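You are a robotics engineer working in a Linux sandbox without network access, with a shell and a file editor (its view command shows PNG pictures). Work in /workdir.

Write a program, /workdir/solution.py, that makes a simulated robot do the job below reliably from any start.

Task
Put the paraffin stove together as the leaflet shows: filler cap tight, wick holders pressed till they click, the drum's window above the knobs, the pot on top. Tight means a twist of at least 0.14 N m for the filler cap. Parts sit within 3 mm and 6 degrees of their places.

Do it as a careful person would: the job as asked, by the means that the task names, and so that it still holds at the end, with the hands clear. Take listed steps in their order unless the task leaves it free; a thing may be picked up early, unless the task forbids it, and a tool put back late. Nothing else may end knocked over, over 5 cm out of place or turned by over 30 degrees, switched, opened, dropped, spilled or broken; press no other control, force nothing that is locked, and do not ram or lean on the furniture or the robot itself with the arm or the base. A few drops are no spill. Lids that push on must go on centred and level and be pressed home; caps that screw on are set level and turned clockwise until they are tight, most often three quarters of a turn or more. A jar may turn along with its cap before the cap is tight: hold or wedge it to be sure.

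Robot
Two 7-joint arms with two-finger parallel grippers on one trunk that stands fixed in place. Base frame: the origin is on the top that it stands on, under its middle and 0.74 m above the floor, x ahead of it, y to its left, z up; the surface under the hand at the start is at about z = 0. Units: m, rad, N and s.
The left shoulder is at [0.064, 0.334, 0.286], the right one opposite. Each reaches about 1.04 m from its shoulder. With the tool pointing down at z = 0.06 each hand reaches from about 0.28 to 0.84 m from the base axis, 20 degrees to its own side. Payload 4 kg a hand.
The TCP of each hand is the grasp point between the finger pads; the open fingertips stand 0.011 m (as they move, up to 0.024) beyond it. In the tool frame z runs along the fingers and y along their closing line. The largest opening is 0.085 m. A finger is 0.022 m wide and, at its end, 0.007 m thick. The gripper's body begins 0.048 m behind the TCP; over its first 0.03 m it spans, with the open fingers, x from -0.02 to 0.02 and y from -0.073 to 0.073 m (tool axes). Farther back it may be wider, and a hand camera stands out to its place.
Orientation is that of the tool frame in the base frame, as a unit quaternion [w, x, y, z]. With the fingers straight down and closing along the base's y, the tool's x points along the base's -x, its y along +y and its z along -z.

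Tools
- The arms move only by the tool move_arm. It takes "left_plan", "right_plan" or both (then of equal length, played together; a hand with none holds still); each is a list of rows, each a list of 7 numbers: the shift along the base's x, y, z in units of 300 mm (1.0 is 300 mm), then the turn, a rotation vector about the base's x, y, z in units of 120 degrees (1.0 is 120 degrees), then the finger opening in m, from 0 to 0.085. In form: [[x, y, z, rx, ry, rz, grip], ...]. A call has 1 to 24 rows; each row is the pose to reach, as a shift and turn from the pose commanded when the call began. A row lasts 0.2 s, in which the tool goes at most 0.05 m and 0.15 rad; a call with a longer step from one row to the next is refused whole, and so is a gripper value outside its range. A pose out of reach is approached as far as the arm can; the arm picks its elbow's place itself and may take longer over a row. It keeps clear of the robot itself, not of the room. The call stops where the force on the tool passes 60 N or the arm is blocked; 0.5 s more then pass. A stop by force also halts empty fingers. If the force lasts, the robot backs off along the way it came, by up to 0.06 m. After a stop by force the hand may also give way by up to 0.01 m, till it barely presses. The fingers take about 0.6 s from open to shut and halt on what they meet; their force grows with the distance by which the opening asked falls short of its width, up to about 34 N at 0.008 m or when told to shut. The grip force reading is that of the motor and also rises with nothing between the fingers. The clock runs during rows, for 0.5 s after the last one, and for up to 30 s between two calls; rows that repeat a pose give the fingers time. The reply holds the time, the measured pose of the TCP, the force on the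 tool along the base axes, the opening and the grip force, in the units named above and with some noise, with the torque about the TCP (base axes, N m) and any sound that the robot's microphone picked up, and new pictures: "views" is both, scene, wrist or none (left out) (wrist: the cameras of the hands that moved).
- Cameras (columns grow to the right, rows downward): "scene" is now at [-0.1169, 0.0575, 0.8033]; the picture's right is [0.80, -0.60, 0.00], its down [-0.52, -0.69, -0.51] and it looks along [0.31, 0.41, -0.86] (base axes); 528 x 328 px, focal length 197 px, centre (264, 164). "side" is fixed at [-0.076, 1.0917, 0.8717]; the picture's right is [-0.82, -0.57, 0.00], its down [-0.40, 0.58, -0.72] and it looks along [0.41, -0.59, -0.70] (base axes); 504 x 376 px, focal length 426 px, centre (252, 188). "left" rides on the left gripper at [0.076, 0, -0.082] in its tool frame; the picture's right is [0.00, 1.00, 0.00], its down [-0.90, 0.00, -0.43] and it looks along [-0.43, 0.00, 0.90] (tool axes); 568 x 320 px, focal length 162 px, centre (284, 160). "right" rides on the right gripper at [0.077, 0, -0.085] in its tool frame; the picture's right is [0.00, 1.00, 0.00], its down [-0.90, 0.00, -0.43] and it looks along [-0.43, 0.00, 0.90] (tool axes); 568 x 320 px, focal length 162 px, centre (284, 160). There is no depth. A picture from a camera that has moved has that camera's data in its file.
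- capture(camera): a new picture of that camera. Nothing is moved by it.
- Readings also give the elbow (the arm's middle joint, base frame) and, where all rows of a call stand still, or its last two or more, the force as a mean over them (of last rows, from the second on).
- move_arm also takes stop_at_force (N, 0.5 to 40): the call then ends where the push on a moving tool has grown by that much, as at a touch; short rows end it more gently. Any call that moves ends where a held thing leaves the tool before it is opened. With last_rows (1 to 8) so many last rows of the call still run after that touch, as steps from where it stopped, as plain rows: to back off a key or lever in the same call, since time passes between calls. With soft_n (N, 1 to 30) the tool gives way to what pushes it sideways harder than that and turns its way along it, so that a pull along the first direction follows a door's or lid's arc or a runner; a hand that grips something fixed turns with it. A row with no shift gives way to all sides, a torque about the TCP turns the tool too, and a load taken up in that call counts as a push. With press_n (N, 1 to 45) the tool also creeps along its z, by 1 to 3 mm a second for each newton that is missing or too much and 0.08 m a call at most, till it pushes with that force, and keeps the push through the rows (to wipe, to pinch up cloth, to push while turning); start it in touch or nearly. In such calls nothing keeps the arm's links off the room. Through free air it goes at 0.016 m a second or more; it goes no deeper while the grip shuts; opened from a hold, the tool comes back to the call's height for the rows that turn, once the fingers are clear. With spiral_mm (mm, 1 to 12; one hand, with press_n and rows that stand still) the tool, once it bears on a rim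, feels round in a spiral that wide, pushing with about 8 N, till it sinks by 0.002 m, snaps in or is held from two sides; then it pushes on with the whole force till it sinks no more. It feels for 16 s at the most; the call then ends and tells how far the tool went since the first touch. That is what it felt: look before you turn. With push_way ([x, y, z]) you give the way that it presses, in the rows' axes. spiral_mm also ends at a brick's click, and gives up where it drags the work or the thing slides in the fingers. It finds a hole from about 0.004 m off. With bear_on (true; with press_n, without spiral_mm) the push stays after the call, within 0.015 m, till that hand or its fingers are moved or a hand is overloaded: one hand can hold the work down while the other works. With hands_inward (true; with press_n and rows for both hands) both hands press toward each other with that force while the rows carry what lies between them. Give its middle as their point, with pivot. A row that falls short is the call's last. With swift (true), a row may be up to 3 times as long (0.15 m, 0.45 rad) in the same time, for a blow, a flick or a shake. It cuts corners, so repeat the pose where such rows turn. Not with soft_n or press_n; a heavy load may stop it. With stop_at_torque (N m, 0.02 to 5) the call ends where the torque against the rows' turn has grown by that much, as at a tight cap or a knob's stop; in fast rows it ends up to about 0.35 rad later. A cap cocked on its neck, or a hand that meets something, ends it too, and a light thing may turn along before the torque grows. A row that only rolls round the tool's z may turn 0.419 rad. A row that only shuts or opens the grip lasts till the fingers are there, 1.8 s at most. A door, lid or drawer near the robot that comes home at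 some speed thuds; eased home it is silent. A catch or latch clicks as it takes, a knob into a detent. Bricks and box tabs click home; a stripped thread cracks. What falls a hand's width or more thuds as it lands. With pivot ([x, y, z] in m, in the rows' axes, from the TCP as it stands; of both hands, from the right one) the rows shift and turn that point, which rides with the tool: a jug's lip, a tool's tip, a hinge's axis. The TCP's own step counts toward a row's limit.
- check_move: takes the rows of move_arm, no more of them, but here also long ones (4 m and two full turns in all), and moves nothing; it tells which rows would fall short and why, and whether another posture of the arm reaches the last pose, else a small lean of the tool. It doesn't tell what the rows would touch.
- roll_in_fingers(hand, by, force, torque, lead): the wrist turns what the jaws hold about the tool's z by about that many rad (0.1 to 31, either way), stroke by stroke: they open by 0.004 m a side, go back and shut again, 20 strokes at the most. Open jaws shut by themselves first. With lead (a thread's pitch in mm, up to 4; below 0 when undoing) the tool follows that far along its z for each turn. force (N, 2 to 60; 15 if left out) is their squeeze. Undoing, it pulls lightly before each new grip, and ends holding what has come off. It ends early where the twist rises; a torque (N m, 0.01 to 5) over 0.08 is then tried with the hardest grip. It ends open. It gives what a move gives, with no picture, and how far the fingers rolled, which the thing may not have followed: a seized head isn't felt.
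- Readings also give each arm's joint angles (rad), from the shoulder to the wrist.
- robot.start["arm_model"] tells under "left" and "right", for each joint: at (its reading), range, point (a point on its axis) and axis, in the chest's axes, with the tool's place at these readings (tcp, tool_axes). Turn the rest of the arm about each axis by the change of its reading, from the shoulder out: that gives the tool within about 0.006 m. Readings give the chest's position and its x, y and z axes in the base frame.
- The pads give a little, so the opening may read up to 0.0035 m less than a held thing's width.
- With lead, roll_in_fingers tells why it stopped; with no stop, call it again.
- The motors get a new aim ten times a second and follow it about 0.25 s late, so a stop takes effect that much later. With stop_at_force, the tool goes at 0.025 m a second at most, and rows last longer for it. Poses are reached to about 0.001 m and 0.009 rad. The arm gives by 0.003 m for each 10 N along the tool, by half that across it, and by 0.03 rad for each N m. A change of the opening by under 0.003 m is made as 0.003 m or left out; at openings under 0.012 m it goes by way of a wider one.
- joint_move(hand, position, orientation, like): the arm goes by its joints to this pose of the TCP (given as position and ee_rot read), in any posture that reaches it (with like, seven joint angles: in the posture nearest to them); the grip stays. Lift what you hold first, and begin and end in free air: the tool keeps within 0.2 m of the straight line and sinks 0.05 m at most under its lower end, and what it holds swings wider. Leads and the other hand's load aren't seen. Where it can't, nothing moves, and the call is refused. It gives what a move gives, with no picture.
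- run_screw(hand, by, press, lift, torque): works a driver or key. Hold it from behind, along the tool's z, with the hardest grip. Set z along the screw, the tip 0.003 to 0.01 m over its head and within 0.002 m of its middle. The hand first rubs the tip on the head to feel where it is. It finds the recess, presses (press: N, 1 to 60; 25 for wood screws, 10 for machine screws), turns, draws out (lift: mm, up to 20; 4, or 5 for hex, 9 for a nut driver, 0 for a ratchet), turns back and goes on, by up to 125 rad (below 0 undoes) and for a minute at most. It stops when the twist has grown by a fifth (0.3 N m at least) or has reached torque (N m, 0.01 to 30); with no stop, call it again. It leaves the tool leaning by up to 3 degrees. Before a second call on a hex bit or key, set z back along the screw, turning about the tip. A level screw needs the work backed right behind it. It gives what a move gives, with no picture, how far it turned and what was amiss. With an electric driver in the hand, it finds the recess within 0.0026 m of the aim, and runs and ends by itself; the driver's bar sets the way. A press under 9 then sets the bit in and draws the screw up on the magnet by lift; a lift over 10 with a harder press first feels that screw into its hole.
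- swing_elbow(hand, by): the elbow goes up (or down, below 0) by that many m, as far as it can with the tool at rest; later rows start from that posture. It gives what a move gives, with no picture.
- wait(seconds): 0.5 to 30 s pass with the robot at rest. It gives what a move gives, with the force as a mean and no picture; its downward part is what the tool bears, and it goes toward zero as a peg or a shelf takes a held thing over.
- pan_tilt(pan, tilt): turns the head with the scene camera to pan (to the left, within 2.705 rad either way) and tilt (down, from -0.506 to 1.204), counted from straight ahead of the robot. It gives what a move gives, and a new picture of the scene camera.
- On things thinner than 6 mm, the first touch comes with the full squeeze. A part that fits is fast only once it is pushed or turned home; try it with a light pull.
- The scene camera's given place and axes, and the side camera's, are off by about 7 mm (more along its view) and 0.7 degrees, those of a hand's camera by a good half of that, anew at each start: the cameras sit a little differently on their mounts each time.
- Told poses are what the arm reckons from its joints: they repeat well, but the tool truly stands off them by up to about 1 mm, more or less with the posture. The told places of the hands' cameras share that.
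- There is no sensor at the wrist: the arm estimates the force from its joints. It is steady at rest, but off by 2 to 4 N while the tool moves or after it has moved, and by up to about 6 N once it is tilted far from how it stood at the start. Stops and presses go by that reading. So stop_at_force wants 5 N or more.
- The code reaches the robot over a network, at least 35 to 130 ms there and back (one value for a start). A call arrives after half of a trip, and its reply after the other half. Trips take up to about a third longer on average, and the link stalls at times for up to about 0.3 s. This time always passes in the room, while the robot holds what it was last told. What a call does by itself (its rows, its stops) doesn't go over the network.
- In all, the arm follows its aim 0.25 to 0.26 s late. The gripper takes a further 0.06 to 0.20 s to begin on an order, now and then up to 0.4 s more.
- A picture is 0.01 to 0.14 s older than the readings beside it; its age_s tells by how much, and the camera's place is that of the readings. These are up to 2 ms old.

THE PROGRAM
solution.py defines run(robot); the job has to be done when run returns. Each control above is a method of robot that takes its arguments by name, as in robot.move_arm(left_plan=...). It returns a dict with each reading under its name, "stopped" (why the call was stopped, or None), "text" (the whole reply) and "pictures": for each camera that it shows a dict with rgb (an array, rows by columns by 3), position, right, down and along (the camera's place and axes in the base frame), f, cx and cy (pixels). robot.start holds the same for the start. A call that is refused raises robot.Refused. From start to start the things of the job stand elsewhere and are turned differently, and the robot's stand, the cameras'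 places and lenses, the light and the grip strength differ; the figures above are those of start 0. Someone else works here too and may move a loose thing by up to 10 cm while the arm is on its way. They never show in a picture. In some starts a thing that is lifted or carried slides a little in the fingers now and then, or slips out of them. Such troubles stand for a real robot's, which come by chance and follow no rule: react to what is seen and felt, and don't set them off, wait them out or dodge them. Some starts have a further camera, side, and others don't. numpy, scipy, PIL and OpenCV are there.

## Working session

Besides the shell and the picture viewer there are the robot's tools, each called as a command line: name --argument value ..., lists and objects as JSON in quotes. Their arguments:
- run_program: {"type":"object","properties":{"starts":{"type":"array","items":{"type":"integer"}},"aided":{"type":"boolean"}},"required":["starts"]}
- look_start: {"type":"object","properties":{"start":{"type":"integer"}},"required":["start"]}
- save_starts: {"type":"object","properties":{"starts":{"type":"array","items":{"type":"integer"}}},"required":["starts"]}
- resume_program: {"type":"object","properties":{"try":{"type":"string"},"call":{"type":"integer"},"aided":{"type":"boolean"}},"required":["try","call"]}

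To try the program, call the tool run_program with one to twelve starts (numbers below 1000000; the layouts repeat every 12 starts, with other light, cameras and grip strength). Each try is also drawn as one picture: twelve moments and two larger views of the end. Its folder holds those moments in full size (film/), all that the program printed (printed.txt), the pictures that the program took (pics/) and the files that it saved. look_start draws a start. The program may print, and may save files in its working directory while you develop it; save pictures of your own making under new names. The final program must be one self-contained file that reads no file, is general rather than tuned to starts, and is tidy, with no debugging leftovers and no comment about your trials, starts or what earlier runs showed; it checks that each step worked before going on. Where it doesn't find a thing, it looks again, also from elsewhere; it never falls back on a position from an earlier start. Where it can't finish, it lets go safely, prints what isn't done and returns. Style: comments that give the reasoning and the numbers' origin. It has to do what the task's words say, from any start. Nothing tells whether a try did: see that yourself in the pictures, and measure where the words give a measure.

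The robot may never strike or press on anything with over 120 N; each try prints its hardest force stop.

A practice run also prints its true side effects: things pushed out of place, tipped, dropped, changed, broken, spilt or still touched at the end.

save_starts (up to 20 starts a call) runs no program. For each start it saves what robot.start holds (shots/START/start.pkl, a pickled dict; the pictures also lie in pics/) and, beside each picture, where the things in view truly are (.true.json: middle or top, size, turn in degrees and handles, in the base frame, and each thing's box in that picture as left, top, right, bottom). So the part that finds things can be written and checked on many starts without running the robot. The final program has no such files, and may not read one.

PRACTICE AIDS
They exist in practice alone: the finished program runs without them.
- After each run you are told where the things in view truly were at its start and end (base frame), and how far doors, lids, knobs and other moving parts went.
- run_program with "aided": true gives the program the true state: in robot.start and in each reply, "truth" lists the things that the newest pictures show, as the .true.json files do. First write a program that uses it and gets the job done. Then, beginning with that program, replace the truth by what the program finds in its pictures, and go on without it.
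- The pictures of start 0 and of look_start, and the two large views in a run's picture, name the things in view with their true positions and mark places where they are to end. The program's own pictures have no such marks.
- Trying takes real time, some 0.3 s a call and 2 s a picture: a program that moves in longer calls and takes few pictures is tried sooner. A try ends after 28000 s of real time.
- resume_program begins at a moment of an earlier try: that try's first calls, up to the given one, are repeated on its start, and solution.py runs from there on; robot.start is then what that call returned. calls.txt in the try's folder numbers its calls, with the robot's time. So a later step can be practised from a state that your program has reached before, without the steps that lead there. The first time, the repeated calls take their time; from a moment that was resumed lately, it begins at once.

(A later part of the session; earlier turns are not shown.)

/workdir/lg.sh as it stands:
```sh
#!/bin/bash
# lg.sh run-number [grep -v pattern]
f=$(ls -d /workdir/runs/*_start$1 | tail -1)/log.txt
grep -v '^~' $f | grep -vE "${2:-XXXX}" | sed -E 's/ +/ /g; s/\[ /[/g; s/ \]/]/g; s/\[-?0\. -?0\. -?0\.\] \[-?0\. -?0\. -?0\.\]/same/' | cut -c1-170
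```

run_program --starts '[79,0,4]' --aided true

```text
start 79: the program ran to its end; ended at 1431 s after 521 calls; force stops 0; side effects: none; picture: runs/033_start79/film.png
truly, at the start (base frame, m): stove tank middle [0.242, 0.008, 0.039], turned -63.0 degrees; flame cap middle [0.269, -0.23, 0.034], turned -94.0 degrees; flame cap middle [0.264, -0.3, 0.034], turned -94.0 degrees; flame cap middle [0.259, -0.369, 0.034], turned -94.0 degrees; stove drum middle [0.351, 0.409, 0.061], turned -36.0 degrees; pot grate middle [0.221, 0.295, 0.017], turned -86.0 degrees; stone dizi pot middle [0.361, -0.349, 0.06], turned -94.0 degrees; wick holder middle [0.194, -0.225, 0.024], turned -94.0 degrees; wick holder middle [0.189, -0.294, 0.024], turned -94.0 degrees; wick holder middle [0.184, -0.364, 0.024], turned -94.0 degrees; filler cap middle [0.215, -0.424, 0.017], turned -94.0 degrees; stove leaflet middle [0.624, -0.072, 0.133], turned -90.0 degrees; right stove tray middle [0.317, -0.327, 0.007], turned -94.0 degrees; yellow t-shirt middle [0.151, -0.609, 0.033], its own corners (two of the hem, then the upper outer ends) [[0.087, -0.604, 0.001], [0.125, -0.614, 0.001], [0.176, -0.702, 0.001], [0.101, -0.53, 0.001]], the middle of its top edge [0.248, -0.625, 0.002], 22% lying open
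truly, at the end (base frame, m): stove tank middle [0.242, 0.008, 0.039], turned -63.0 degrees; flame cap middle [0.269, -0.23, 0.034], turned -94.0 degrees; flame cap middle [0.267, -0.303, 0.034], turned -91.0 degrees; flame cap middle [0.261, -0.372, 0.034], turned -92.0 degrees; stove drum middle [0.351, 0.409, 0.061], turned -36.0 degrees; pot grate middle [0.221, 0.295, 0.017], turned -86.0 degrees; stone dizi pot middle [0.36, -0.349, 0.06], turned -94.0 degrees; wick holder middle [0.243, -0.273, 0.024], turned 1.0 degrees; wick holder middle [0.231, -0.338, 0.023], turned 137.0 degrees; wick holder middle [0.267, 0.058, 0.068], turned -91.0 degrees; filler cap middle [0.291, -0.071, 0.073], turned 158.0 degrees; yellow t-shirt middle [0.151, -0.609, 0.033], its own corners (two of the hem, then the upper outer ends) [[0.087, -0.604, 0.001], [0.125, -0.614, 0.001], [0.176, -0.702, 0.001], [0.101, -0.53, 0.001]], the middle of its top edge [0.248, -0.625, 0.002], 22% lying open
Trying again: the filler cap slipped out of the fingers.
Trying again: the fingers could not be brought round the filler cap.
Trying again: the fingers shut to 0.0209 m, which is not the filler cap's width.
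Trying again: the filler cap had fallen over and has been set down anew.
Trying again: the wick holder slipped out of the fingers.
Trying again: the wick holder slipped out of the fingers.
Trying again: neither hand can get at the wick holder.
Trying again: neither hand can get at the wick holder.
Trying again: neither hand can get at the wick holder.
Trying again: neither hand can get at the wick holder.
Trying again: neither hand can get at the wick holder.
Trying again: neither hand can get at the wick holder.
Trying again: neither hand can get at the wick holder.
Trying again: neither hand can get at the wick holder.
Trying again: neither hand can get at the wick holder.
Trying again: neither hand can get at the wick holder.
Stopped: the wick holder could not be put in place. Not done: wick holder, wick holder, flame cap, flame cap, flame cap, drum, grate, pot

start 0: the program ran to its end; ended at 673 s after 209 calls; force stops 0; side effects: none; picture: runs/033_start0/film.png
truly, at the start (base frame, m): stove tank middle [0.342, 0.464, 0.039], turned -102.0 degrees; flame cap middle [0.311, 0.225, 0.034], turned -93.0 degrees; flame cap middle [0.307, 0.156, 0.034], turned -93.0 degrees; flame cap middle [0.303, 0.086, 0.034], turned -93.0 degrees; stove drum middle [0.426, 0.844, 0.061], turned -38.0 degrees; pot grate middle [0.291, 0.737, 0.017], turned -88.0 degrees; stone dizi pot middle [0.405, 0.108, 0.06], turned -93.0 degrees; wick holder middle [0.236, 0.229, 0.024], turned -93.0 degrees; wick holder middle [0.232, 0.16, 0.024], turned -93.0 degrees; wick holder middle [0.229, 0.09, 0.024], turned -93.0 degrees; filler cap middle [0.26, 0.031, 0.017], turned -93.0 degrees; right stove tray middle [0.361, 0.129, 0.007], turned -93.0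 degrees; yellow t-shirt middle [0.201, -0.159, 0.033], its own corners (two of the hem, then the upper outer ends) [[0.137, -0.154, 0.001], [0.175, -0.164, 0.001], [0.226, -0.252, 0.001], [0.151, -0.08, 0.001]], the middle of its top edge [0.298, -0.175, 0.002], 22% lying open; stove leaflet middle [0.662, 0.355, 0.133], turned -89.0 degrees
truly, at the end (base frame, m): 
Trying again: the filler cap slipped out of the fingers.
Trying again: neither hand can get at the filler cap.
Trying again: neither hand can get at the filler cap.
Trying again: neither hand can get at the filler cap.
Trying again: neither hand can get at the filler cap.
Trying again: neither hand can get at the filler cap.
Trying again: neither hand can get at the filler cap.
Trying again: neither hand can get at the filler cap.
Trying again: neither hand can get at the filler cap.
Trying again: neither hand can get at the filler cap.
Stopped: the filler cap could not be put in place. Not done: filler cap, wick holder, wick holder, wick holder, flame cap, flame cap, flame cap, drum, grate, pot

start 4: the program ran to its end; ended at 1790 s after 798 calls; force stops 0; side effects: none; picture: runs/033_start4/film.png
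truly, at the start (base frame, m): stove tank middle [0.51, 0.004, 0.039], turned 169.0 degrees; flame cap middle [0.294, 0.035, 0.034], turned -179.0 degrees; flame cap middle [0.224, 0.034, 0.034], turned -179.0 degrees; flame cap middle [0.155, 0.032, 0.034], turned -179.0 degrees; stove drum middle [0.884, -0.12, 0.061], turned -143.0 degrees; pot grate middle [0.814, 0.038, 0.017], turned 167.0 degrees; stone dizi pot middle [0.185, -0.067, 0.06], turned -179.0 degrees; wick holder middle [0.293, 0.11, 0.024], turned -179.0 degrees; wick holder middle [0.223, 0.108, 0.024], turned -179.0 degrees; wick holder middle [0.153, 0.107, 0.024], turned -179.0 degrees; filler cap middle [0.096, 0.071, 0.017], turned -179.0 degrees; stove leaflet middle [0.41, -0.328, 0.133], turned -180.0 degrees; right stove tray middle [0.202, -0.022, 0.007], turned -179.0 degrees
truly, at the end (base frame, m): stove tank middle [0.51, 0.004, 0.039], turned 169.0 degrees; flame cap middle [0.513, 0.014, 0.083], turned 79.0 degrees; flame cap middle [0.577, 0.002, 0.083], turned 28.0 degrees; flame cap middle [0.535, -0.045, 0.083], turned 138.0 degrees; stove drum middle [0.541, -0.008, 0.105], turned 169.0 degrees; pot grate middle [0.542, -0.007, 0.162], turned 170.0 degrees; stone dizi pot middle [0.541, -0.009, 0.227], turned 81.0 degrees; wick holder middle [0.513, 0.015, 0.068], turned 116.0 degrees; wick holder middle [0.534, -0.046, 0.068], turned 42.0 degrees; wick holder middle [0.576, 0.003, 0.068], turned 56.0 degrees; filler cap middle [0.417, 0.014, 0.073], turned -150.0 degrees
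Trying again: the filler cap slipped out of the fingers.
Trying again: the wick holder slipped out of the fingers.
Trying again: the wick holder slipped out of the fingers.
Trying again: the wick holder had fallen over and has been set down anew.
Trying again: the wick holder had fallen over and has been set down anew.
Trying again: the flame cap slipped out of the fingers.
Trying again: the flame cap slipped out of the fingers.
Trying again: the flame cap had fallen over and has been set down anew.
Trying again: the flame cap had fallen over and has been set down anew.
Trying again: the flame cap had fallen over and has been set down anew.
Trying again: the flame cap had fallen over and has been set down anew.
Trying again: the pot slipped out of the fingers.
Trying again: the pot had fallen over and has been set down anew.
The stove is together.
```

```bash
cd /workdir; ./lg.sh 0 | head -24; echo ======; ./lg.sh 79 | head -75
```

```text
 49.2 c22 mount [0.0845 0.0043 -0.092] 0.92
 49.2 c22 trays [[0.38, 0.14], [0.43, 0.81]]
 96.5 c43 SPILL filler cap 96 0.06 8.5
 111.3 c50 HEARD thud
 114.3 c53 TROUBLE the filler cap slipped out of the fingers T[24.1 53.9 -0.5] tilt 180
 122.8 c57 found filler cap [0.218 -0.051 0.] 0.65 T[-1.7 -1.8 -0.5] tilt 180
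 122.8 c57 look [0.218 -0.051 0.01] 0.17 7.7
 135.9 c64 examine filler cap True [0.219 -0.051 0.008] 172 0.86 T[-1. -1.7 -2.6] tilt 180
 135.9 c64 refuge [173, 199, 214, 212, 207, 117, 122, 109, 120, 116, 110, 214, 188, 194, 222, 207, 189, 150, 200, 119, 167, 237, 145, 200, 190, 201, 228, 181, 194] [[-0.5
 135.9 c64 plan filler cap right 76.2 lean 161
 135.9 c65 TROUBLE neither hand can get at the filler cap T[-1. -1.7 -2.6] tilt 180
 185.3 c73 found filler cap [0.218 -0.051 0.] 0.69 T[-2.4 -1.6 -0.5] tilt 180
 197.5 c81 examine filler cap True [0.219 -0.05 0.01] 173 0.82 T[-0.9 -1.1 -1.3] tilt 180
 197.5 c81 refuge [172, 198, 213, 209, 206, 116, 113, 104, 112, 109, 106, 208, 184, 192, 216, 199, 203, 146, 194, 113, 158, 229, 136, 203, 181, 206, 219, 173, 190] [[-0.5
 197.5 c81 plan filler cap right 72.1 lean 161
 197.5 c82 TROUBLE neither hand can get at the filler cap T[-0.9 -1.1 -1.3] tilt 180
 256.2 c95 examine filler cap False [0.205 0.074 0.025] 76 0.28 T[-15.3 123.1 14.] tilt 180
 270.4 c99 found filler cap [0.218 -0.05 0.] 0.71 T[-2. -1.5 -0.5] tilt 180
 282.6 c107 examine filler cap True [0.219 -0.051 0.009] 172 0.83 T[-1. -1.5 -1.9] tilt 180
 282.6 c107 refuge [172, 197, 212, 206, 206, 117, 119, 106, 117, 115, 108, 216, 183, 194, 221, 204, 187, 157, 200, 119, 164, 233, 143, 207, 188, 208, 226, 179, 196] [[-0.
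 282.6 c107 plan filler cap right 74.1 lean 161
 282.6 c108 TROUBLE neither hand can get at the filler cap T[-1. -1.5 -1.9] tilt 180
 332.3 c116 found filler cap [0.218 -0.051 0.] 0.69 T[-2.2 -1.8 -0.5] tilt 180
 345.0 c124 examine filler cap True [0.22 -0.049 0.009] 176 0.83 T[-0.4 0.1 -2.] tilt 180
======
 47.3 c20 mount [0.0748 0.0007 -0.088] 0.9
 47.3 c20 trays [[0.37, 0.37], [0.36, -0.33], [0.84, 0.37]]
 83.9 c39 SPILL filler cap 89 0.02 0.4
 98.8 c47 TROUBLE the filler cap slipped out of the fingers T[42.5 -29.2 -11.5] tilt 90
 110.0 c52 found filler cap [0.154 -0.426 0.006] 0.52 T[-2.7 -1.8 -5.5] tilt 90
 110.0 c52 look [0.154 -0.426 0.016] 0.17 15.3
 130.3 c64 examine filler cap True [0.157 -0.424 0.022] 83 0.72 T[0.2 0.3 -0.1] tilt 90
 130.3 c64 refuge [67, 61, 60, 74, 35, 45, 45, 100, 67, 44, 45, 44, 96, 91, 107, 90, 113, 127, 198, 147, 185, 138, 73, 126, 83, 56, 77, 39, 89] [[0.0, 0.0, 1.0], [0.45, -
 130.3 c64 plan filler cap left 33.1 lean 51
 192.4 c80 mount [0.0739 0.0002 -0.0781] 0.9
 192.4 c80 route left 10.5 (0.175, 0, 0.004, 2.0, 37)
 208.0 c88 track filler cap [0.15 -0.44 0.021] moved [-3.9 -6.8] 0.73 T[-3.7 -6.4 -0.1] tilt 90
 211.9 c92 track filler cap [0.153 -0.434 0.021] moved [3.4 6.] 0.67 T[-0.3 -0.4 -0.1] tilt 90
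 218.7 c99 track filler cap [0.15 -0.439 0.021] moved [-2.8 -5.3] 0.69 T[-3.4 -5. -0.1] tilt 90
 222.3 c103 track filler cap [0.153 -0.434 0.021] moved [2.9 4.9] 0.6 T[-0.5 -0.1 -0.1] tilt 90
 229.1 c110 track filler cap [0.151 -0.439 0.021] moved [-1.8 -4.7] 0.71 T[-2.8 -4.7 -0.1] tilt 90
 231.8 c113 track filler cap [0.154 -0.434 0.021] moved [2.3 4.9] 0.69 T[-0.4 0.2 -0.1] tilt 90
 237.7 c119 track filler cap [0.151 -0.44 0.021] moved [-2.3 -5.9] 0.73 T[-3.1 -5.5 -0.1] tilt 90
 240.4 c122 track filler cap [0.154 -0.433 0.021] moved [2.7 6.2] 0.64 T[-0.4 0.7 -0.1] tilt 90
 240.4 c123 TROUBLE the fingers could not be brought round the filler cap T[-0.4 0.7 -0.1] tilt 90
 240.4 c123 route left 16.0 (0, 0, -0.004, 1.4, 33)
 251.6 c129 found filler cap [0.154 -0.433 0.006] 0.55 T[-3.3 -8.8 -5.5] tilt 90
 251.6 c129 look [0.154 -0.433 0.016] 0.17 7.9
 253.8 c131 look [0.154 -0.433 0.016] 0.17 6.3
 256.2 c135 examine filler cap True [0.15 -0.432 0.021] 67 0.68 T[-6.6 -7.6 -0.5] tilt 90
 256.2 c135 refuge [109, 118, 118, 120, 117, 50, 49, 91, 64, 48, 56, 48, 95, 93, 111, 98, 120, 146, 202, 132, 140, 150, 138, 118, 87, 58, 104, 41, 91] [[-0.5, -0.87, 0.0]
 256.2 c135 plan filler cap right 15.8 lean 98
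 256.2 c135 route left 20.1 (0.24, 0.05, 0.018, 16.8, 46)
 303.0 c142 track filler cap [0.166 -0.433 0.017] moved [6.3 1.6] 0.5 T[-0.4 -5.9 -0.5] tilt 90
 303.0 c142 refuge [111, 117, 117, 119, 117, 39, 38, 80, 53, 37, 44, 37, 84, 82, 99, 86, 109, 141, 191, 121, 125, 135, 131, 111, 81, 48, 83, 34, 81] [[-0.5, -0.87, 0.0], 
 303.0 c142 plan filler cap right 7.6 lean 98
 346.8 c153 TROUBLE the fingers shut to 0.0209 m, which is not the filler cap's width T[0.6 1.1 -0.5] tilt 86
 354.2 c157 found filler cap [0.154 -0.435 0.006] 0.52 T[-2. -4. -5.5] tilt 86
 354.2 c157 look [0.154 -0.435 0.016] 0.17 18.5
 371.2 c165 examine filler cap True [0.156 -0.431 0.022] 83 0.77 T[0.2 0.3 0.5] tilt 86
 371.2 c165 refuge [57, 78, 78, 80, 29, 42, 42, 97, 64, 42, 43, 42, 95, 89, 105, 77, 95, 125, 196, 145, 185, 136, 72, 124, 82, 53, 77, 39, 87] [[0.0, 0.0, 1.0], [0.45, -0
 371.2 c165 plan filler cap left 27.2 lean 41
 407.9 c168 route left 9.6 (0.175, 0.12, 0.007, 0.1, 46)
 431.2 c180 route left 11.4 (0.2, 0.05, 0.003, 0.4, 24)
 450.3 c189 TROUBLE the filler cap had fallen over and has been set down anew T[-0.8 -0.6 5.5]
 476.0 c201 examine filler cap True [0.45 -0.121 0.01] 0 0.67 T[-0.6 -0.7 -0.5]
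 488.7 c205 other flame cap [-1.9 0.7] T[-1.9 0.7 -0.9]
 490.5 c207 LOST filler cap [0.45 -0.119 0.] moved [0. 0.] 0.02 T[68.1 7.8 -0.5]
 519.0 c221 examine filler cap True [0.382 -0.127 0.01] 0 0.74 T[-0.3 0.1 -0.5]
 544.4 c233 hold [0.79, 0.78, 0.71] same T[-1.1 1.6 0.5] L[2. -0.3 21.3]
 562.5 c249 other flame cap [-1.7 0.4] T[-1.8 0.9 -0.9]
 671.2 c298 turn 53 893 True (-0.13, [-0.2], -0.06) -0.14 yaw 166.0 z 0.062 T[1.7 1.5 0.] yaw -0.3
 683.3 c309 turn 20 912 False (0.0, [0.22, 0.1, 0.31, 0.52, 0.43], -0.02) 0.52 yaw 158.0 z 0.062 T[1.4 1.1 0.] yaw -0.2
 693.8 c315 other flame cap [1.5 -0.7] T[-0.4 -0. -0.9]
 699.9 c319 SPILL wick holder 89 0.06 9.2
 710.7 c323 HEARD thud
 714.3 c326 TROUBLE the wick holder slipped out of the fingers T[-18.4 47.3 -6.]
 750.8 c343 examine wick holder True [0.243 -0.272 0.024] 101 0.83 T[-0.1 0.5 -0.2] tilt 100
 763.7 c346 other flame cap [4.8 -4.8] T[0. -0.9 -0.9]
 773.1 c353 SPILL wick holder 96 0.06 23.0
 773.1 c353 route left 77.6 (0.36, 0.12, 0.003, 86.0, 37)
 789.8 c358 HEARD thud
 792.7 c361 TROUBLE the wick holder slipped out of the fingers T[-12.2 42.6 -6.]
 792.7 c361 route left 6.5 (0.32, 0.12, 0.015, 22.5, 33)
 801.4 c364 route left 5.4 (0, 0, 0.01, 0.1, 13)
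 827.4 c377 examine wick holder True [0.23 -0.339 0.025] 101 0.63 T[-0.6 -0.5 1.7] tilt 100
 842.9 c380 other flame cap [2.1 -2.7] T[-0.1 0.5 -0.9]
 847.7 c384 other wick holder [1.1 0.8] T[0.5 0.3 1.7] tilt 100
 869.8 c398 refuge [99, 93, 92, 87, 87, 102, 99, 115, 107, 100, 102, 192, 175, 101, 109, 94, 104, 160, 100, 91, 90, 85, 110, 96, 113, 177, 179, 210, 99] [[-0.5, -0.87, 0.
 869.8 c398 plan wick holder left 71.3 lean 85
 869.8 c399 TROUBLE neither hand can get at the wick holder T[0.5 0.3 1.7] tilt 100
 925.9 c411 examine wick holder True [0.231 -0.338 0.024] 101 0.77 T[0.2 -0.1 1.5] tilt 100
 925.9 c411 refuge [101, 94, 93, 88, 88, 102, 100, 116, 108, 100, 103, 194, 176, 102, 109, 94, 105, 161, 101, 92, 91, 86, 111, 97, 114, 178, 180, 211, 100] [[-0.5, -0.87,
 925.9 c411 plan wick holder left 72.3 lean 85
 925.9 c412 TROUBLE neither hand can get at the wick holder T[0.2 -0.1 1.5] tilt 100
 983.5 c424 examine wick holder True [0.231 -0.338 0.023] 99 0.84 T[0.2 0.1 -0.2] tilt 100
 983.5 c424 refuge [98, 91, 91, 85, 85, 101, 102, 114, 107, 102, 102, 193, 175, 104, 114, 97, 104, 161, 100, 90, 90, 85, 111, 96, 112, 177, 179, 211, 99] [[-0.5, -0.87, 0
 983.5 c424 plan wick holder left 71.1 lean 85
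 983.5 c425 TROUBLE neither hand can get at the wick holder T[0.2 0.1 -0.2] tilt 100
 1041.4 c437 examine wick holder True [0.231 -0.338 0.023] 99 0.83 T[0.1 -0.1 -0.] tilt 100
```

```bash
cd /workdir; grep -l "slipped" runs/0[0-2]*/printed.txt | while read f; do d=$(dirname $f); echo "$d: $(grep -c slipped $f) $(grep slipped $f | head -3 | tr '\n' ' ' | cut -c1-200)"; [ -f $d/log.txt ] && grep -E "slipped|HEARD thud" $d/log.txt | head -4 | cut -c1-160; done; echo; grep -h "askew" runs/0[0-2]*/printed.txt | sort | uniq -c; ./lg.sh 4 | grep -E "SPILL|TROUBLE|refuge|examine|plan" | cut -c1-150
```

```text
runs/020_start11: 1 Trying again: the wick holder slipped out of the fingers. 
  152.6 c79 TROUBLE the wick holder slipped out of the fingers T[ 0.9  2.6 -6. ]
runs/020_start15: 1 Trying again: the pot slipped out of the fingers. 
  564.4 c325 TROUBLE the pot slipped out of the fingers T[19.  32.1 -6. ]
runs/024_start63: 2 Trying again: the drum slipped out of the fingers. Trying again: the drum slipped out of the fingers. 
runs/029_start83: 1 Trying again: the pot slipped out of the fingers. 

 87.8 c40 SPILL filler cap 100 0.06 20.1
 105.8 c47 TROUBLE the filler cap slipped out of the fingers T[-35.7 3.5 -6.5]
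 161.1 c69 examine filler cap True [0.122 0.043 0.016] 0 0.31 T[0.5 1.7 -0.5]
 225.8 c92 examine filler cap True [0.121 0.042 0.016] 0 0.51 T[-0.1 1. -0.5]
 225.8 c92 plan filler cap left 6.0 lean 0
 435.6 c197 SPILL wick holder 94 0.06 13.0
 450.9 c204 TROUBLE the wick holder slipped out of the fingers T[4.6 -46.3 -5.] tilt 100
 485.4 c217 examine wick holder True [0.266 0.13 0.024] 100 0.7 T[-0.2 -0.4 0.7] tilt 100
 518.7 c228 SPILL wick holder 83 0 1.2
 530.9 c235 TROUBLE the wick holder slipped out of the fingers T[-11. -36. -10.] tilt 85
 555.8 c246 examine wick holder True [0.131 0.138 0.028] 86 0.8 T[-0.2 -0.5 -0.1] tilt 85
 607.2 c271 refuge [18, 11, 43, 28, 187] [[0.0, 0.0, 1.0], [0.42, 0.26, 0.0]]
 607.2 c271 plan wick holder right 8.0 lean 43
 694.2 c307 TROUBLE the wick holder had fallen over and has been set down anew T[0.1 0.8 6.]
 718.9 c320 examine wick holder True [0.421 0.261 0.018] 0 0.78 T[0.4 0.7 0.]
 764.4 c345 refuge [23, 14, 49, 24, 57] [[0.0, 0.0, 1.0], [0.42, 0.26, 0.0]]
 764.4 c345 plan wick holder right 11.3 lean 60
 811.2 c365 TROUBLE the wick holder had fallen over and has been set down anew T[-0.3 0.3 6.]
 837.5 c379 examine wick holder True [0.421 0.261 0.018] 0 0.74 T[-0.4 0.6 0.]
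 899.9 c413 SPILL flame cap 96 0.06 18.2
 914.0 c420 TROUBLE the flame cap slipped out of the fingers T[28.1 20. -6.9]
 947.6 c433 examine flame cap True [0.303 0.097 0.026] 92 0.65 T[-0. 0. 0.4] tilt 89
 968.6 c442 SPILL flame cap 85 0 3.9
 980.8 c448 TROUBLE the flame cap slipped out of the fingers T[26.5 17.6 -6.9]
 1009.2 c460 examine flame cap True [0.245 0.119 0.027] 90 0.8 T[0.1 -0.1 0.7] tilt 90
 1046.3 c479 refuge [16, 11, 50, 16, 91] [[0.0, 0.0, 1.0], [0.42, 0.26, 0.0]]
 1046.3 c479 plan flame cap right 10.1 lean 65
 1093.6 c497 TROUBLE the flame cap had fallen over and has been set down anew T[-0.1 -0.1 5.1]
 1118.8 c510 examine flame cap True [0.42 0.261 0.027] 0 0.79 T[0.2 0.5 -0.8]
 1159.1 c532 refuge [21, 9, 59, 19, 103] [[0.0, 0.0, 1.0], [0.44, 0.25, 0.0]]
 1159.1 c532 plan flame cap right 8.2 lean 56
 1210.6 c551 TROUBLE the flame cap had fallen over and has been set down anew T[-0.4 0.9 5.1] tilt 180
 1240.6 c564 examine flame cap True [0.44 0.252 0.026] 179 0.75 T[0.2 0.5 -2.4] tilt 180
 1240.6 c564 refuge [166, 164, 162, 195, 171, 46, 40, 49, 50, 49, 57, 35, 76, 108, 39, 69, 106, 195, 214, 275, 154, 235, 248, 44, 125, 118, 34, 150, 1
 1240.6 c564 plan flame cap right 17.5 lean 125
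 1301.9 c581 TROUBLE the flame cap had fallen over and has been set down anew T[24.7 0.6 13.2] tilt 90
 1344.5 c595 examine flame cap True [0.443 -0.159 0.02] 90 0.9 T[0.4 0.6 0.4] tilt 90
 1344.5 c595 refuge [12, 15, 24, 13, 44] [[0.0, 0.0, 1.0], [0.29, 0.03, 0.01]]
 1344.5 c595 plan flame cap left 11.3 lean 55
 1416.7 c617 TROUBLE the flame cap had fallen over and has been set down anew T[0.2 -0.8 -0.9]
 1446.2 c631 examine flame cap True [0.293 0.035 0.033] 0 0.68 T[-0.6 -0.4 -0.9]
 1516.8 c663 plan drum right 7.1 lean 30
 1567.2 c695 plan grate right 11.8 lean 30
 1612.5 c727 SPILL pot 93 0.06 32.9
 1625.1 c734 TROUBLE the pot slipped out of the fingers T[6.2 65. 12.] tilt 96
 1656.5 c746 examine pot True [0.085 -0.147 0.042] 96 0.82 T[0.4 -0.3 -0.5] tilt 96
 1656.5 c746 refuge [36, 61, 36, 37, 108, 77, 166, 194, 173, 94, 89, 22, 17, 24, 11, 15, 12, 37, 35, 24, 20, 83, 83, 181, 118, 137, 145, 194, 145] [[-
 1729.2 c767 TROUBLE the pot had fallen over and has been set down anew T[40.2 -0.8 6.]
 1749.1 c777 examine pot True [0.453 0.25 0.054] 0 0.84 T[-0.3 -0.7 0.]
```

```bash
cd /workdir; grep -E " c7(4[6-9]|5[0-9]|6[0-8]) " runs/033_start4/log.txt | cut -c1-190 | sed -E 's/ +/ /g'; grep -A60 "^== c75[5-9] \|^== c76[0-6] " runs/033_start4/replies.txt | grep -E "^==|pot" | cut -c1-200 | head -40; ls runs/033_start4/o | tail -32 | grep jpg
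```

```text
~1656.5 c746 pic o/177_examine
~1656.5 c746 pic o/178_examine
~1656.5 c746 pic o/179_examine
 1656.5 c746 examine pot True [ 0.085 -0.147 0.042] 96 0.82 T[ 0.4 -0.3 -0.5] tilt 96
~1656.5 c746 plan pot left 35.1 lean 38 twist [2.3 1.3]
~1656.5 c746 plan pot right 117.3 lean 78 twist [ 1.2 -2.3]
~1656.5 c746 plan pot left 35.2 lean 38 twist [2.3 0.6]
~1656.5 c746 plan pot right 124.2 lean 78 twist [-2. -0.1]
~1656.5 c746 plan pot left 1.8 lean 10 twist [0.1 0.1]
~1656.5 c746 plan pot right 0.5 lean 10 twist [-1.3 -1.3]
~1656.5 c746 plan pot left 41.8 lean 48 twist [-0.4 -2.4]
~1656.5 c746 plan pot right 132.4 lean 78 twist [ 1.2 -2.9]
~1656.5 c746 plan pot left 28.5 lean 10 twist [-0.9 -1.9]
~1656.5 c746 plan pot right 19.1 lean 40 twist [-2.9 -1.5]
~1656.5 c746 plan pot left 35.2 lean 38 twist [2.3 0.4]
~1656.5 c746 plan pot right 148.7 lean 38 twist [-1.3 -1.6]
~1656.5 c746 plan pot left 1.8 lean 10 twist [0.1 0.1]
~1656.5 c746 plan pot right 0.3 lean 10 twist [0.1 0.1]
~1656.5 c746 plan pot left 36.4 lean 38 twist [ 2.3 -1.2]
~1656.5 c746 plan pot right 126.2 lean 78 twist [ 1.2 -2.9]
~1656.5 c746 plan pot left 3.1 lean 20 twist [0.1 0.1]
~1656.5 c746 plan pot right 0.6 lean 10 twist [1.3 1.7]
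~1656.5 c746 plan pot left 106.4 lean 38 twist [ 2.3 -0.2]
~1656.5 c746 plan pot right 214.7 lean 78 twist [1.2 2.5]
~1656.5 c746 plan pot left 2.0 lean 10 twist [1.5 1.2]
~1656.5 c746 plan pot right 27.0 lean 10 twist [-0.3 -0.3]
~1656.5 c746 plan pot left 37.8 lean 103 twist [ 1.7 -1. ]
~1656.5 c746 plan pot right 91.9 lean 113 twist [-0.7 -1.2]
~1656.5 c746 plan pot left 19.8 lean 45 twist [-2.2 0.8]
~1656.5 c746 plan pot right 27.4 lean 45 twist [2.6 0.2]
~1656.5 c746 plan pot left 28.5 lean 10 twist [-0.9 -1.9]
~1656.5 c746 plan pot right 19.1 lean 40 twist [-2.9 -1.5]
~1656.5 c746 plan pot left 111.4 lean 113 twist [ 1.3 -0.1]
~1656.5 c746 plan pot right 175.3 lean 123 twist [-0.5 -3. ]
~1656.5 c746 plan pot left 36.5 lean 65 twist [-1.5 0.5]
~1656.5 c746 plan pot right 35.6 lean 55 twist [-2.3 0.1]
~1656.5 c746 plan pot left 28.5 lean 10 twist [-0.9 -1.9]
~1656.5 c746 plan pot right 19.1 lean 40 twist [-2.9 -1.5]
~1656.5 c746 plan pot left 47.1 lean 103 twist [ 1.7 -1. ]
~1656.5 c746 plan pot right 57.8 lean 103 twist [-1.1 -1.1]
~1656.5 c746 plan pot left 151.1 lean 75 twist [-1.7 -2.7]
~1656.5 c746 plan pot right 128.0 lean 45 twist [-2.5 0.2]
~1656.5 c746 plan pot left 28.5 lean 10 twist [-0.9 -1.9]
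~1656.5 c746 plan pot right 19.1 lean 40 twist [-2.9 -1.5]
~1656.5 c746 plan pot left 137.3 lean 113 twist [-1.9 -2.9]
~1656.5 c746 plan pot right 56.2 lean 103 twist [-1.1 -1.5]
~1656.5 c746 plan pot left 150.8 lean 65 twist [2.2 0.5]
~1656.5 c746 plan pot right 97.4 lean 65 twist [2.2 0.2]
~1656.5 c746 plan pot left 28.5 lean 10 twist [-0.9 -1.9]
~1656.5 c746 plan pot right 19.1 lean 40 twist [-2.9 -1.5]
~1656.5 c746 plan pot left 45.6 lean 123 twist [1. 1.5]
~1656.5 c746 plan pot right 129.9 lean 123 twist [-0.5 0.7]
~1656.5 c746 plan pot left 113.2 lean 75 twist [-0.1 -2.7]
~1656.5 c746 plan pot right 29.6 lean 45 twist [-2.5 0.2]
~1656.5 c746 plan pot left 28.5 lean 10 twist [-0.9 -1.9]
~1656.5 c746 plan pot right 19.1 lean 40 twist [-2.9 -1.5]
~1656.5 c746 plan pot left 72.6 lean 103 twist [-1.5 1.2]
~1656.5 c746 plan pot right 38.8 lean 103 twist [-1.1 0.7]
~1656.5 c746 plan pot left 45.2 lean 75 twist [-0.5 -2.7]
~1656.5 c746 plan pot right 30.6 lean 75 twist [-1.9 0.2]
~1656.5 c746 plan pot left 28.5 lean 10 twist [-0.9 -1.9]
~1656.5 c746 plan pot right 19.1 lean 40 twist [-2.9 -1.5]
~1656.5 c746 plan pot left 5.8 lean 103 twist [-1.5 1. ]
~1656.5 c746 plan pot right 5.0 lean 113 twist [-0.7 1.8]
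~1656.5 c746 plan pot left 16.9 lean 55 twist [0.1 2.7]
~1656.5 c746 plan pot right 34.9 lean 65 twist [-0.4 1.9]
~1656.5 c746 plan pot left 1.8 lean 10 twist [0.1 0.1]
~1656.5 c746 plan pot right 0.3 lean 10 twist [0.1 0.1]
~1656.5 c746 plan pot left 3.9 lean 113 twist [ 1.3 -0.9]
~1656.5 c746 plan pot right 7.1 lean 113 twist [2.1 0.1]
~1656.5 c746 plan pot left 12.4 lean 65 twist [-2.3 -0.2]
~1656.5 c746 plan pot right 319.1 lean 75 twist [-0. -2.6]
~1656.5 c746 plan pot left 1.8 lean 10 twist [0.1 0.1]
~1656.5 c746 plan pot right 0.3 lean 10 twist [0.1 0.1]
~1656.5 c746 plan pot left 3.8 lean 113 twist [ 1.3 -0.4]
~1656.5 c746 plan pot right 4.8 lean 113 twist [-0.7 -1.7]
~1656.5 c746 plan pot left 20.0 lean 75 twist [-1.9 -0.1]
~1656.5 c746 plan pot right 32.6 lean 65 twist [0.4 1.9]
~1656.5 c746 plan pot left 1.8 lean 10 twist [0.1 0.1]
~1656.5 c746 plan pot right 0.3 lean 10 twist [0.1 0.1]
~1656.5 c746 plan pot left 3.7 lean 113 twist [1.3 0.1]
~1656.5 c746 plan pot right 9.0 lean 113 twist [-0.7 -0.5]
~1656.5 c746 plan pot left 22.0 lean 75 twist [ 1.6 -0.1]
~1656.5 c746 plan pot right 6.7 lean 45 twist [1.1 1.9]
~1656.5 c746 plan pot left 1.8 lean 10 twist [0.1 0.1]
~1656.5 c746 plan pot right 0.3 lean 10 twist [0.1 0.1]
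~1656.5 c746 plan pot left 3.6 lean 113 twist [1.3 0.7]
~1656.5 c746 plan pot right 25.3 lean 93 twist [-1.6 0.1]
~1656.5 c746 plan pot left 11.0 lean 65 twist [ 2.1 -0.2]
~1656.5 c746 plan pot right 17.7 lean 65 twist [0.2 0.8]
~1656.5 c746 plan pot left 1.8 lean 10 twist [0.1 0.1]
~1656.5 c746 plan pot right 0.3 lean 10 twist [0.1 0.1]
~1656.5 c746 plan pot left 4.4 lean 103 twist [-1.5 -1.4]
~1656.5 c746 plan pot right 9.2 lean 113 twist [-0.7 0.6]
~1656.5 c746 plan pot left 15.2 lean 65 twist [ 2.5 -0.2]
~1656.5 c746 plan pot right 7.2 lean 55 twist [ 1.8 -1.1]
~1656.5 c746 plan pot left 1.8 lean 10 twist [0.1 0.1]
~1656.5 c746 plan pot right 0.3 lean 10 twist [0.1 0.1]
~1656.5 c746 plan pot left 5.6 lean 113 twist [ 1.3 -1.5]
~1656.5 c746 plan pot right 8.5 lean 113 twist [-0.7 1.3]
~1656.5 c746 plan pot left 48.4 lean 75 twist [-2.6 -0.4]
~1656.5 c746 plan pot right 30.7 lean 75 twist [-0.5 -2.9]
~1656.5 c746 plan pot left 3.1 lean 20 twist [0.1 0.1]
~1656.5 c746 plan pot right 0.6 lean 10 twist [1.3 1.7]
~1656.5 c746 plan pot left 8.5 lean 103 twist [-1.5 2.3]
~1656.5 c746 plan pot right 20.0 lean 103 twist [2.1 0.2]
~1656.5 c746 plan pot left 34.3 lean 75 twist [-1.6 -0.4]
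~1656.5 c746 plan pot right 26.0 lean 75 twist [-2.6 0.2]
~1656.5 c746 plan pot left 3.1 lean 20 twist [0.1 0.1]
~1656.5 c746 plan pot right 0.6 lean 10 twist [1.3 1.7]
~1656.5 c746 plan pot left 20.2 lean 103 twist [-1.5 2.9]
~1656.5 c746 plan pot right 11.5 lean 113 twist [2.1 2. ]
~1656.5 c746 plan pot left 30.8 lean 65 twist [-1.1 -0.4]
~1656.5 c746 plan pot right 11.7 lean 65 twist [-2.2 0.3]
~1656.5 c746 plan pot left 3.1 lean 20 twist [0.1 0.1]
~1656.5 c746 plan pot right 0.6 lean 10 twist [1.3 1.7]
~1656.5 c746 plan pot left 5.1 lean 113 twist [1.3 0.6]
~1656.5 c746 plan pot right 6.0 lean 113 twist [-0.7 -0.5]
~1656.5 c746 plan pot left 36.7 lean 45 twist [-0.4 2.3]
~1656.5 c746 plan pot right 14.6 lean 65 twist [-2. 0.3]
~1656.5 c746 plan pot left 3.1 lean 20 twist [0.1 0.1]
~1656.5 c746 plan pot right 0.6 lean 10 twist [1.3 1.7]
~1656.5 c746 plan pot left 4.8 lean 103 twist [1.7 1.8]
~1656.5 c746 plan pot right 10.9 lean 113 twist [-0.7 -0.2]
~1656.5 c746 plan pot left 78.0 lean 75 twist [-2.8 -0.4]
~1656.5 c746 plan pot right 83.8 lean 65 twist [2.2 0.3]
~1656.5 c746 plan pot left 3.1 lean 20 twist [0.1 0.1]
~1656.5 c746 plan pot right 0.6 lean 10 twist [1.3 1.7]
~1656.5 c746 plan pot left 11.5 lean 113 twist [1.3 2.2]
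~1656.5 c746 plan pot right 5.1 lean 113 twist [-0.7 0.8]
~1656.5 c746 plan pot left 172.1 lean 75 twist [0. 2.8]
~1656.5 c746 plan pot right 77.6 lean 75 twist [1.7 0.2]
~1656.5 c746 plan pot left 3.1 lean 20 twist [0.1 0.1]
~1656.5 c746 plan pot right 0.6 lean 10 twist [1.3 1.7]
~1656.5 c746 plan pot left 4.8 lean 113 twist [1.3 0.2]
~1656.5 c746 plan pot right 52.7 lean 93 twist [-1.6 1. ]
~1656.5 c746 plan pot left 174.4 lean 15 twist [-2.3 -0.4]
~1656.5 c746 plan pot right 177.1 lean 25 twist [-2. -0.2]
~1656.5 c746 plan pot left 2.0 lean 10 twist [1.5 1.2]
~1656.5 c746 plan pot right 27.0 lean 10 twist [-0.3 -0.3]
~1656.5 c746 plan pot left 26.4 lean 103 twist [1.7 1.2]
~1656.5 c746 plan pot right 46.4 lean 103 twist [ 2.1 -1. ]
~1656.5 c746 plan pot left 90.0 lean 15 twist [-2.4 -0.4]
~1656.5 c746 plan pot right 251.1 lean 75 twist [-0.8 2.5]
~1656.5 c746 plan pot left 2.0 lean 10 twist [1.5 1.2]
~1656.5 c746 plan pot right 27.0 lean 10 twist [-0.3 -0.3]
~1656.5 c746 plan pot left 147.0 lean 83 twist [-2.6 2.4]
~1656.5 c746 plan pot right 45.0 lean 103 twist [2.1 0.1]
~1656.5 c746 plan pot left 90.2 lean 25 twist [ 2.5 -0.2]
~1656.5 c746 plan pot right 421.5 lean 75 twist [0. 2.5]
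~1656.5 c746 plan pot left 2.0 lean 10 twist [1.5 1.2]
~1656.5 c746 plan pot right 27.0 lean 10 twist [-0.3 -0.3]
~1656.5 c746 plan pot left 91.8 lean 103 twist [ 1.7 -1.4]
~1656.5 c746 plan pot right 44.9 lean 103 twist [-1.1 -1.9]
~1656.5 c746 plan pot left 98.2 lean 75 twist [-2.9 -0.1]
~1656.5 c746 plan pot right 263.6 lean 75 twist [-2.3 -0.6]
~1656.5 c746 plan pot left 2.0 lean 10 twist [1.5 1.2]
~1656.5 c746 plan pot right 27.0 lean 10 twist [-0.3 -0.3]
~1656.5 c746 plan pot left 6.0 lean 103 twist [-1.5 1.7]
~1656.5 c746 plan pot right 116.8 lean 93 twist [-1.6 -0.8]
~1656.5 c746 plan pot left 186.1 lean 75 twist [-1.9 -0.1]
~1656.5 c746 plan pot right 231.4 lean 25 twist [ 0.9 -0.2]
~1656.5 c746 plan pot left 2.0 lean 10 twist [1.5 1.2]
~1656.5 c746 plan pot right 27.0 lean 10 twist [-0.3 -0.3]
~1656.5 c746 plan pot left 4.7 lean 103 twist [ 1.7 -0.7]
~1656.5 c746 plan pot right 48.9 lean 93 twist [-1.6 0.1]
~1656.5 c746 plan pot left 138.7 lean 15 twist [ 2.8 -0.4]
~1656.5 c746 plan pot right 189.3 lean 75 twist [ 0.1 -0.6]
~1656.5 c746 plan pot left 2.0 lean 10 twist [1.5 1.2]
~1656.5 c746 plan pot right 27.0 lean 10 twist [-0.3 -0.3]
 1656.5 c746 refuge [36, 61, 36, 37, 108, 77, 166, 194, 173, 94, 89, 22, 17, 24, 11, 15, 12, 37, 35, 24, 20, 83, 83, 181, 118, 137, 145, 194, 145] [[-1.0, 0.0, 0.0], [0.49, 0.25, 0.04]]
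~1656.5 c746 plan pot left 3.7 lean 113 twist [1.3 0.1]
~1656.5 c746 plan pot right 9.0 lean 113 twist [-0.7 -0.5]
~1656.5 c746 plan pot left 3.7 lean 113
~1656.5 c746 route right 1.0 (0.32, 0, 0.03, 0.0, 31)
~1691.9 c747 move r [ 0.406 -0.488 0.353] err [ 0.3 -0.5 0.3] F [0.2, 0.7, -1.0] gap 0.0852 q [ 0.4 0.4 1.2 1.5 -0.3 1.6 0.3] dq 1.19 
~1693.8 c748 swing [ 0.4 0.4 1.2 1.5 -0.3 1.6 0.3] [ 0. 0.3 0.7 1.5 -0.2 1.6 0.1] [-0.4 0.2 0. 1.5 -0. 1.5 -0.1]
~1696.1 c749 move r [ 0.284 -0.725 0.36 ] err [-0.7 0.4 0. ] F [0.1, 0.8, -1.7] gap 0.0852 q [-0.5 0.4 0.8 1.3 -0.3 1.6 0.3] dq 0.84 
~1697.3 c750 swing [-0.5 0.4 0.8 1.3 -0.3 1.6 0.3] [-0.6 0.4 0.6 1.3 -0.2 1.6 0.2] [-1.1 0.3 0. 1.3 -0. 1.5 0. ]
~1698.2 c751 swing [-0.7 0.4 0.6 1.3 -0.2 1.6 0.2] [-0.7 0.4 0.6 1.3 -0.2 1.6 0.2] [-1. 0.3 -0. 1.3 -0. 1.5 0. ]
~1698.2 c751 route left 1.2 (0.2, 0.05, 0.03, 0.1, 39)
~1703.8 c752 move l [ 0.402 -0.004 0.287] err [-0. -0.3 0.1] F [-0.2, 1.4, 0.3] gap 0.0848 q [ 0.7 0.4 0.1 1.4 -0.3 1.3 -1. ] dq 0.08 
~1707.8 c753 move l [ 0.061 -0.154 0.118] err [ 0. 0.5 -0.6] F [0.0, 1.5, 2.2] gap 0.0848 q [ 1.3 0.6 -0.1 1.7 -0.3 0.8 -1.5] dq 0.14 
~1707.8 c755 track pot [ 0.136 -0.132 0.047] moved [-0.8 -0. ] 0.83 T[-0.5 -0.3 -0.5] tilt 96
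~1707.8 c755 pic o/180_pot
~1709.5 c756 move l [ 0.06 -0.154 0.09 ] err [0.1 0.3 0.4] F [-0.5, 0.3, 1.7] gap 0.0848 q [ 1.3 0.7 -0.1 1.7 -0.3 0.7 -1.4] dq 0.15 
~1709.5 c757 track pot [ 0.136 -0.133 0.047] moved [ 0.2 -0.4] 0.77 T[-0.3 -0.6 -0.5] tilt 96
~1709.5 c757 pic o/181_pot
~1712.4 c758 move l [ 0.061 -0.155 0.054] err [ 0.3 -0.2 -0. ] F [-1.1, 0.8, 1.4] gap 0.0848 q [ 1.3 0.7 -0.2 1.8 -0.3 0.7 -1.4] dq 0.15 {'stop_at_force': 12} 
~1712.4 c759 track pot [ 0.136 -0.133 0.047] moved [0. 0.] 0.43 T[-0.3 -0.6 -0.5] tilt 96
~1712.4 c759 pic o/182_pot
~1714.2 c760 move l [ 0.061 -0.155 0.054] err [-0.1 -0.2 0.3] F [-0.9, 0.4, 1.3] gap 0.0528 q [ 1.3 0.7 -0.2 1.8 -0.3 0.7 -1.4] dq 0.15 
~1716.0 c761 move l [ 0.061 -0.155 0.119] err [ 0.1 -0.3 -0.4] F [-0.2, 2.0, -5.9] gap 0.0528 q [ 1.3 0.6 -0.1 1.7 -0.3 0.8 -1.5] dq 0.14 
~1717.5 c762 move l [ 0.06 -0.155 0.184] err [-0.6 0.2 0.5] F [-0.7, 0.4, -5.2] gap 0.0528 q [ 1.3 0.5 -0.1 1.6 -0.3 1. -1.5] dq 0.12 
~1717.5 c762 route left 0.2 (0.2, 0, 0.032, 0.1, 19)
~1722.2 c763 move l [0.416 0.25 0.181] err [ 0. 0. -0.3] F [0.1, 0.8, -3.7] gap 0.0528 q [ 0.2 0.6 0.1 1.6 -0.1 1.4 -0.1] dq 0.05 
~1726.5 c764 move l [0.416 0.25 0.106] err [-0.8 -0.2 33.1] F [-0.3, 2.0, -2.1] gap 0.0528 q [ 0.2 0.7 0. 1.7 -0.1 1.2 -0.1] dq 0.04 {'stop_at_force': 12} stopped in row 19 (left hand)
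~1727.6 c765 move l [0.416 0.25 0.106] err [0.5 0.2 0.1] F [-0.5, 2.2, 1.2] gap 0.0696 q [ 0.2 0.7 0. 1.7 -0.1 1.2 -0.1] dq 0.04 
~1729.2 c766 move l [0.417 0.25 0.171] err [ 0.8 0. -0.3] F [-0.7, 1.1, -1.5] gap 0.0696 q [ 0.2 0.6 0. 1.6 -0.1 1.3 -0.1] dq 0.04 
~1729.2 c767 pic o/183_trouble
 1729.2 c767 TROUBLE the pot had fallen over and has been set down anew T[40.2 -0.8 6. ]
~1729.2 c767 look [0.493 0.25 0. ] 0.3 0.2
~1729.2 c767 route left 0.0 (0, 0, 0.07, 0.0, 12)
~1732.6 c768 move l [0.472 0.286 0.217] err [-0.3 0.4 -0.3] F [-1.2, 0.8, -1.3] gap 0.0852 q [-0. 0.4 -0.2 1.7 0.1 1.1 0.9] dq 0.19 
== c755 capture {'camera': 'left'}
== c756 move_arm {}
== c757 capture {'camera': 'left'}
== c758 move_arm {'stop_at_force': 12}
== c759 capture {'camera': 'left'}
== c760 move_arm {}
== c761 move_arm {}
== c762 move_arm {}
== c763 move_arm {}
== c764 move_arm {'stop_at_force': 12}
== c765 move_arm {}
== c766 move_arm {}
== c767 capture {'camera': 'left'}
== c768 move_arm {}
== c769 capture {'camera': 'left'}
== c770 move_arm {}
178_examine.jpg
179_examine.jpg
180_pot.jpg
181_pot.jpg
182_pot.jpg
183_trouble.jpg
184_examine.jpg
185_examine.jpg
186_examine.jpg
187_pot.jpg
188_pot.jpg
189_pot.jpg
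190_tank.jpg
191_tank.jpg
192_tank.jpg
193_inspect.jpg
```

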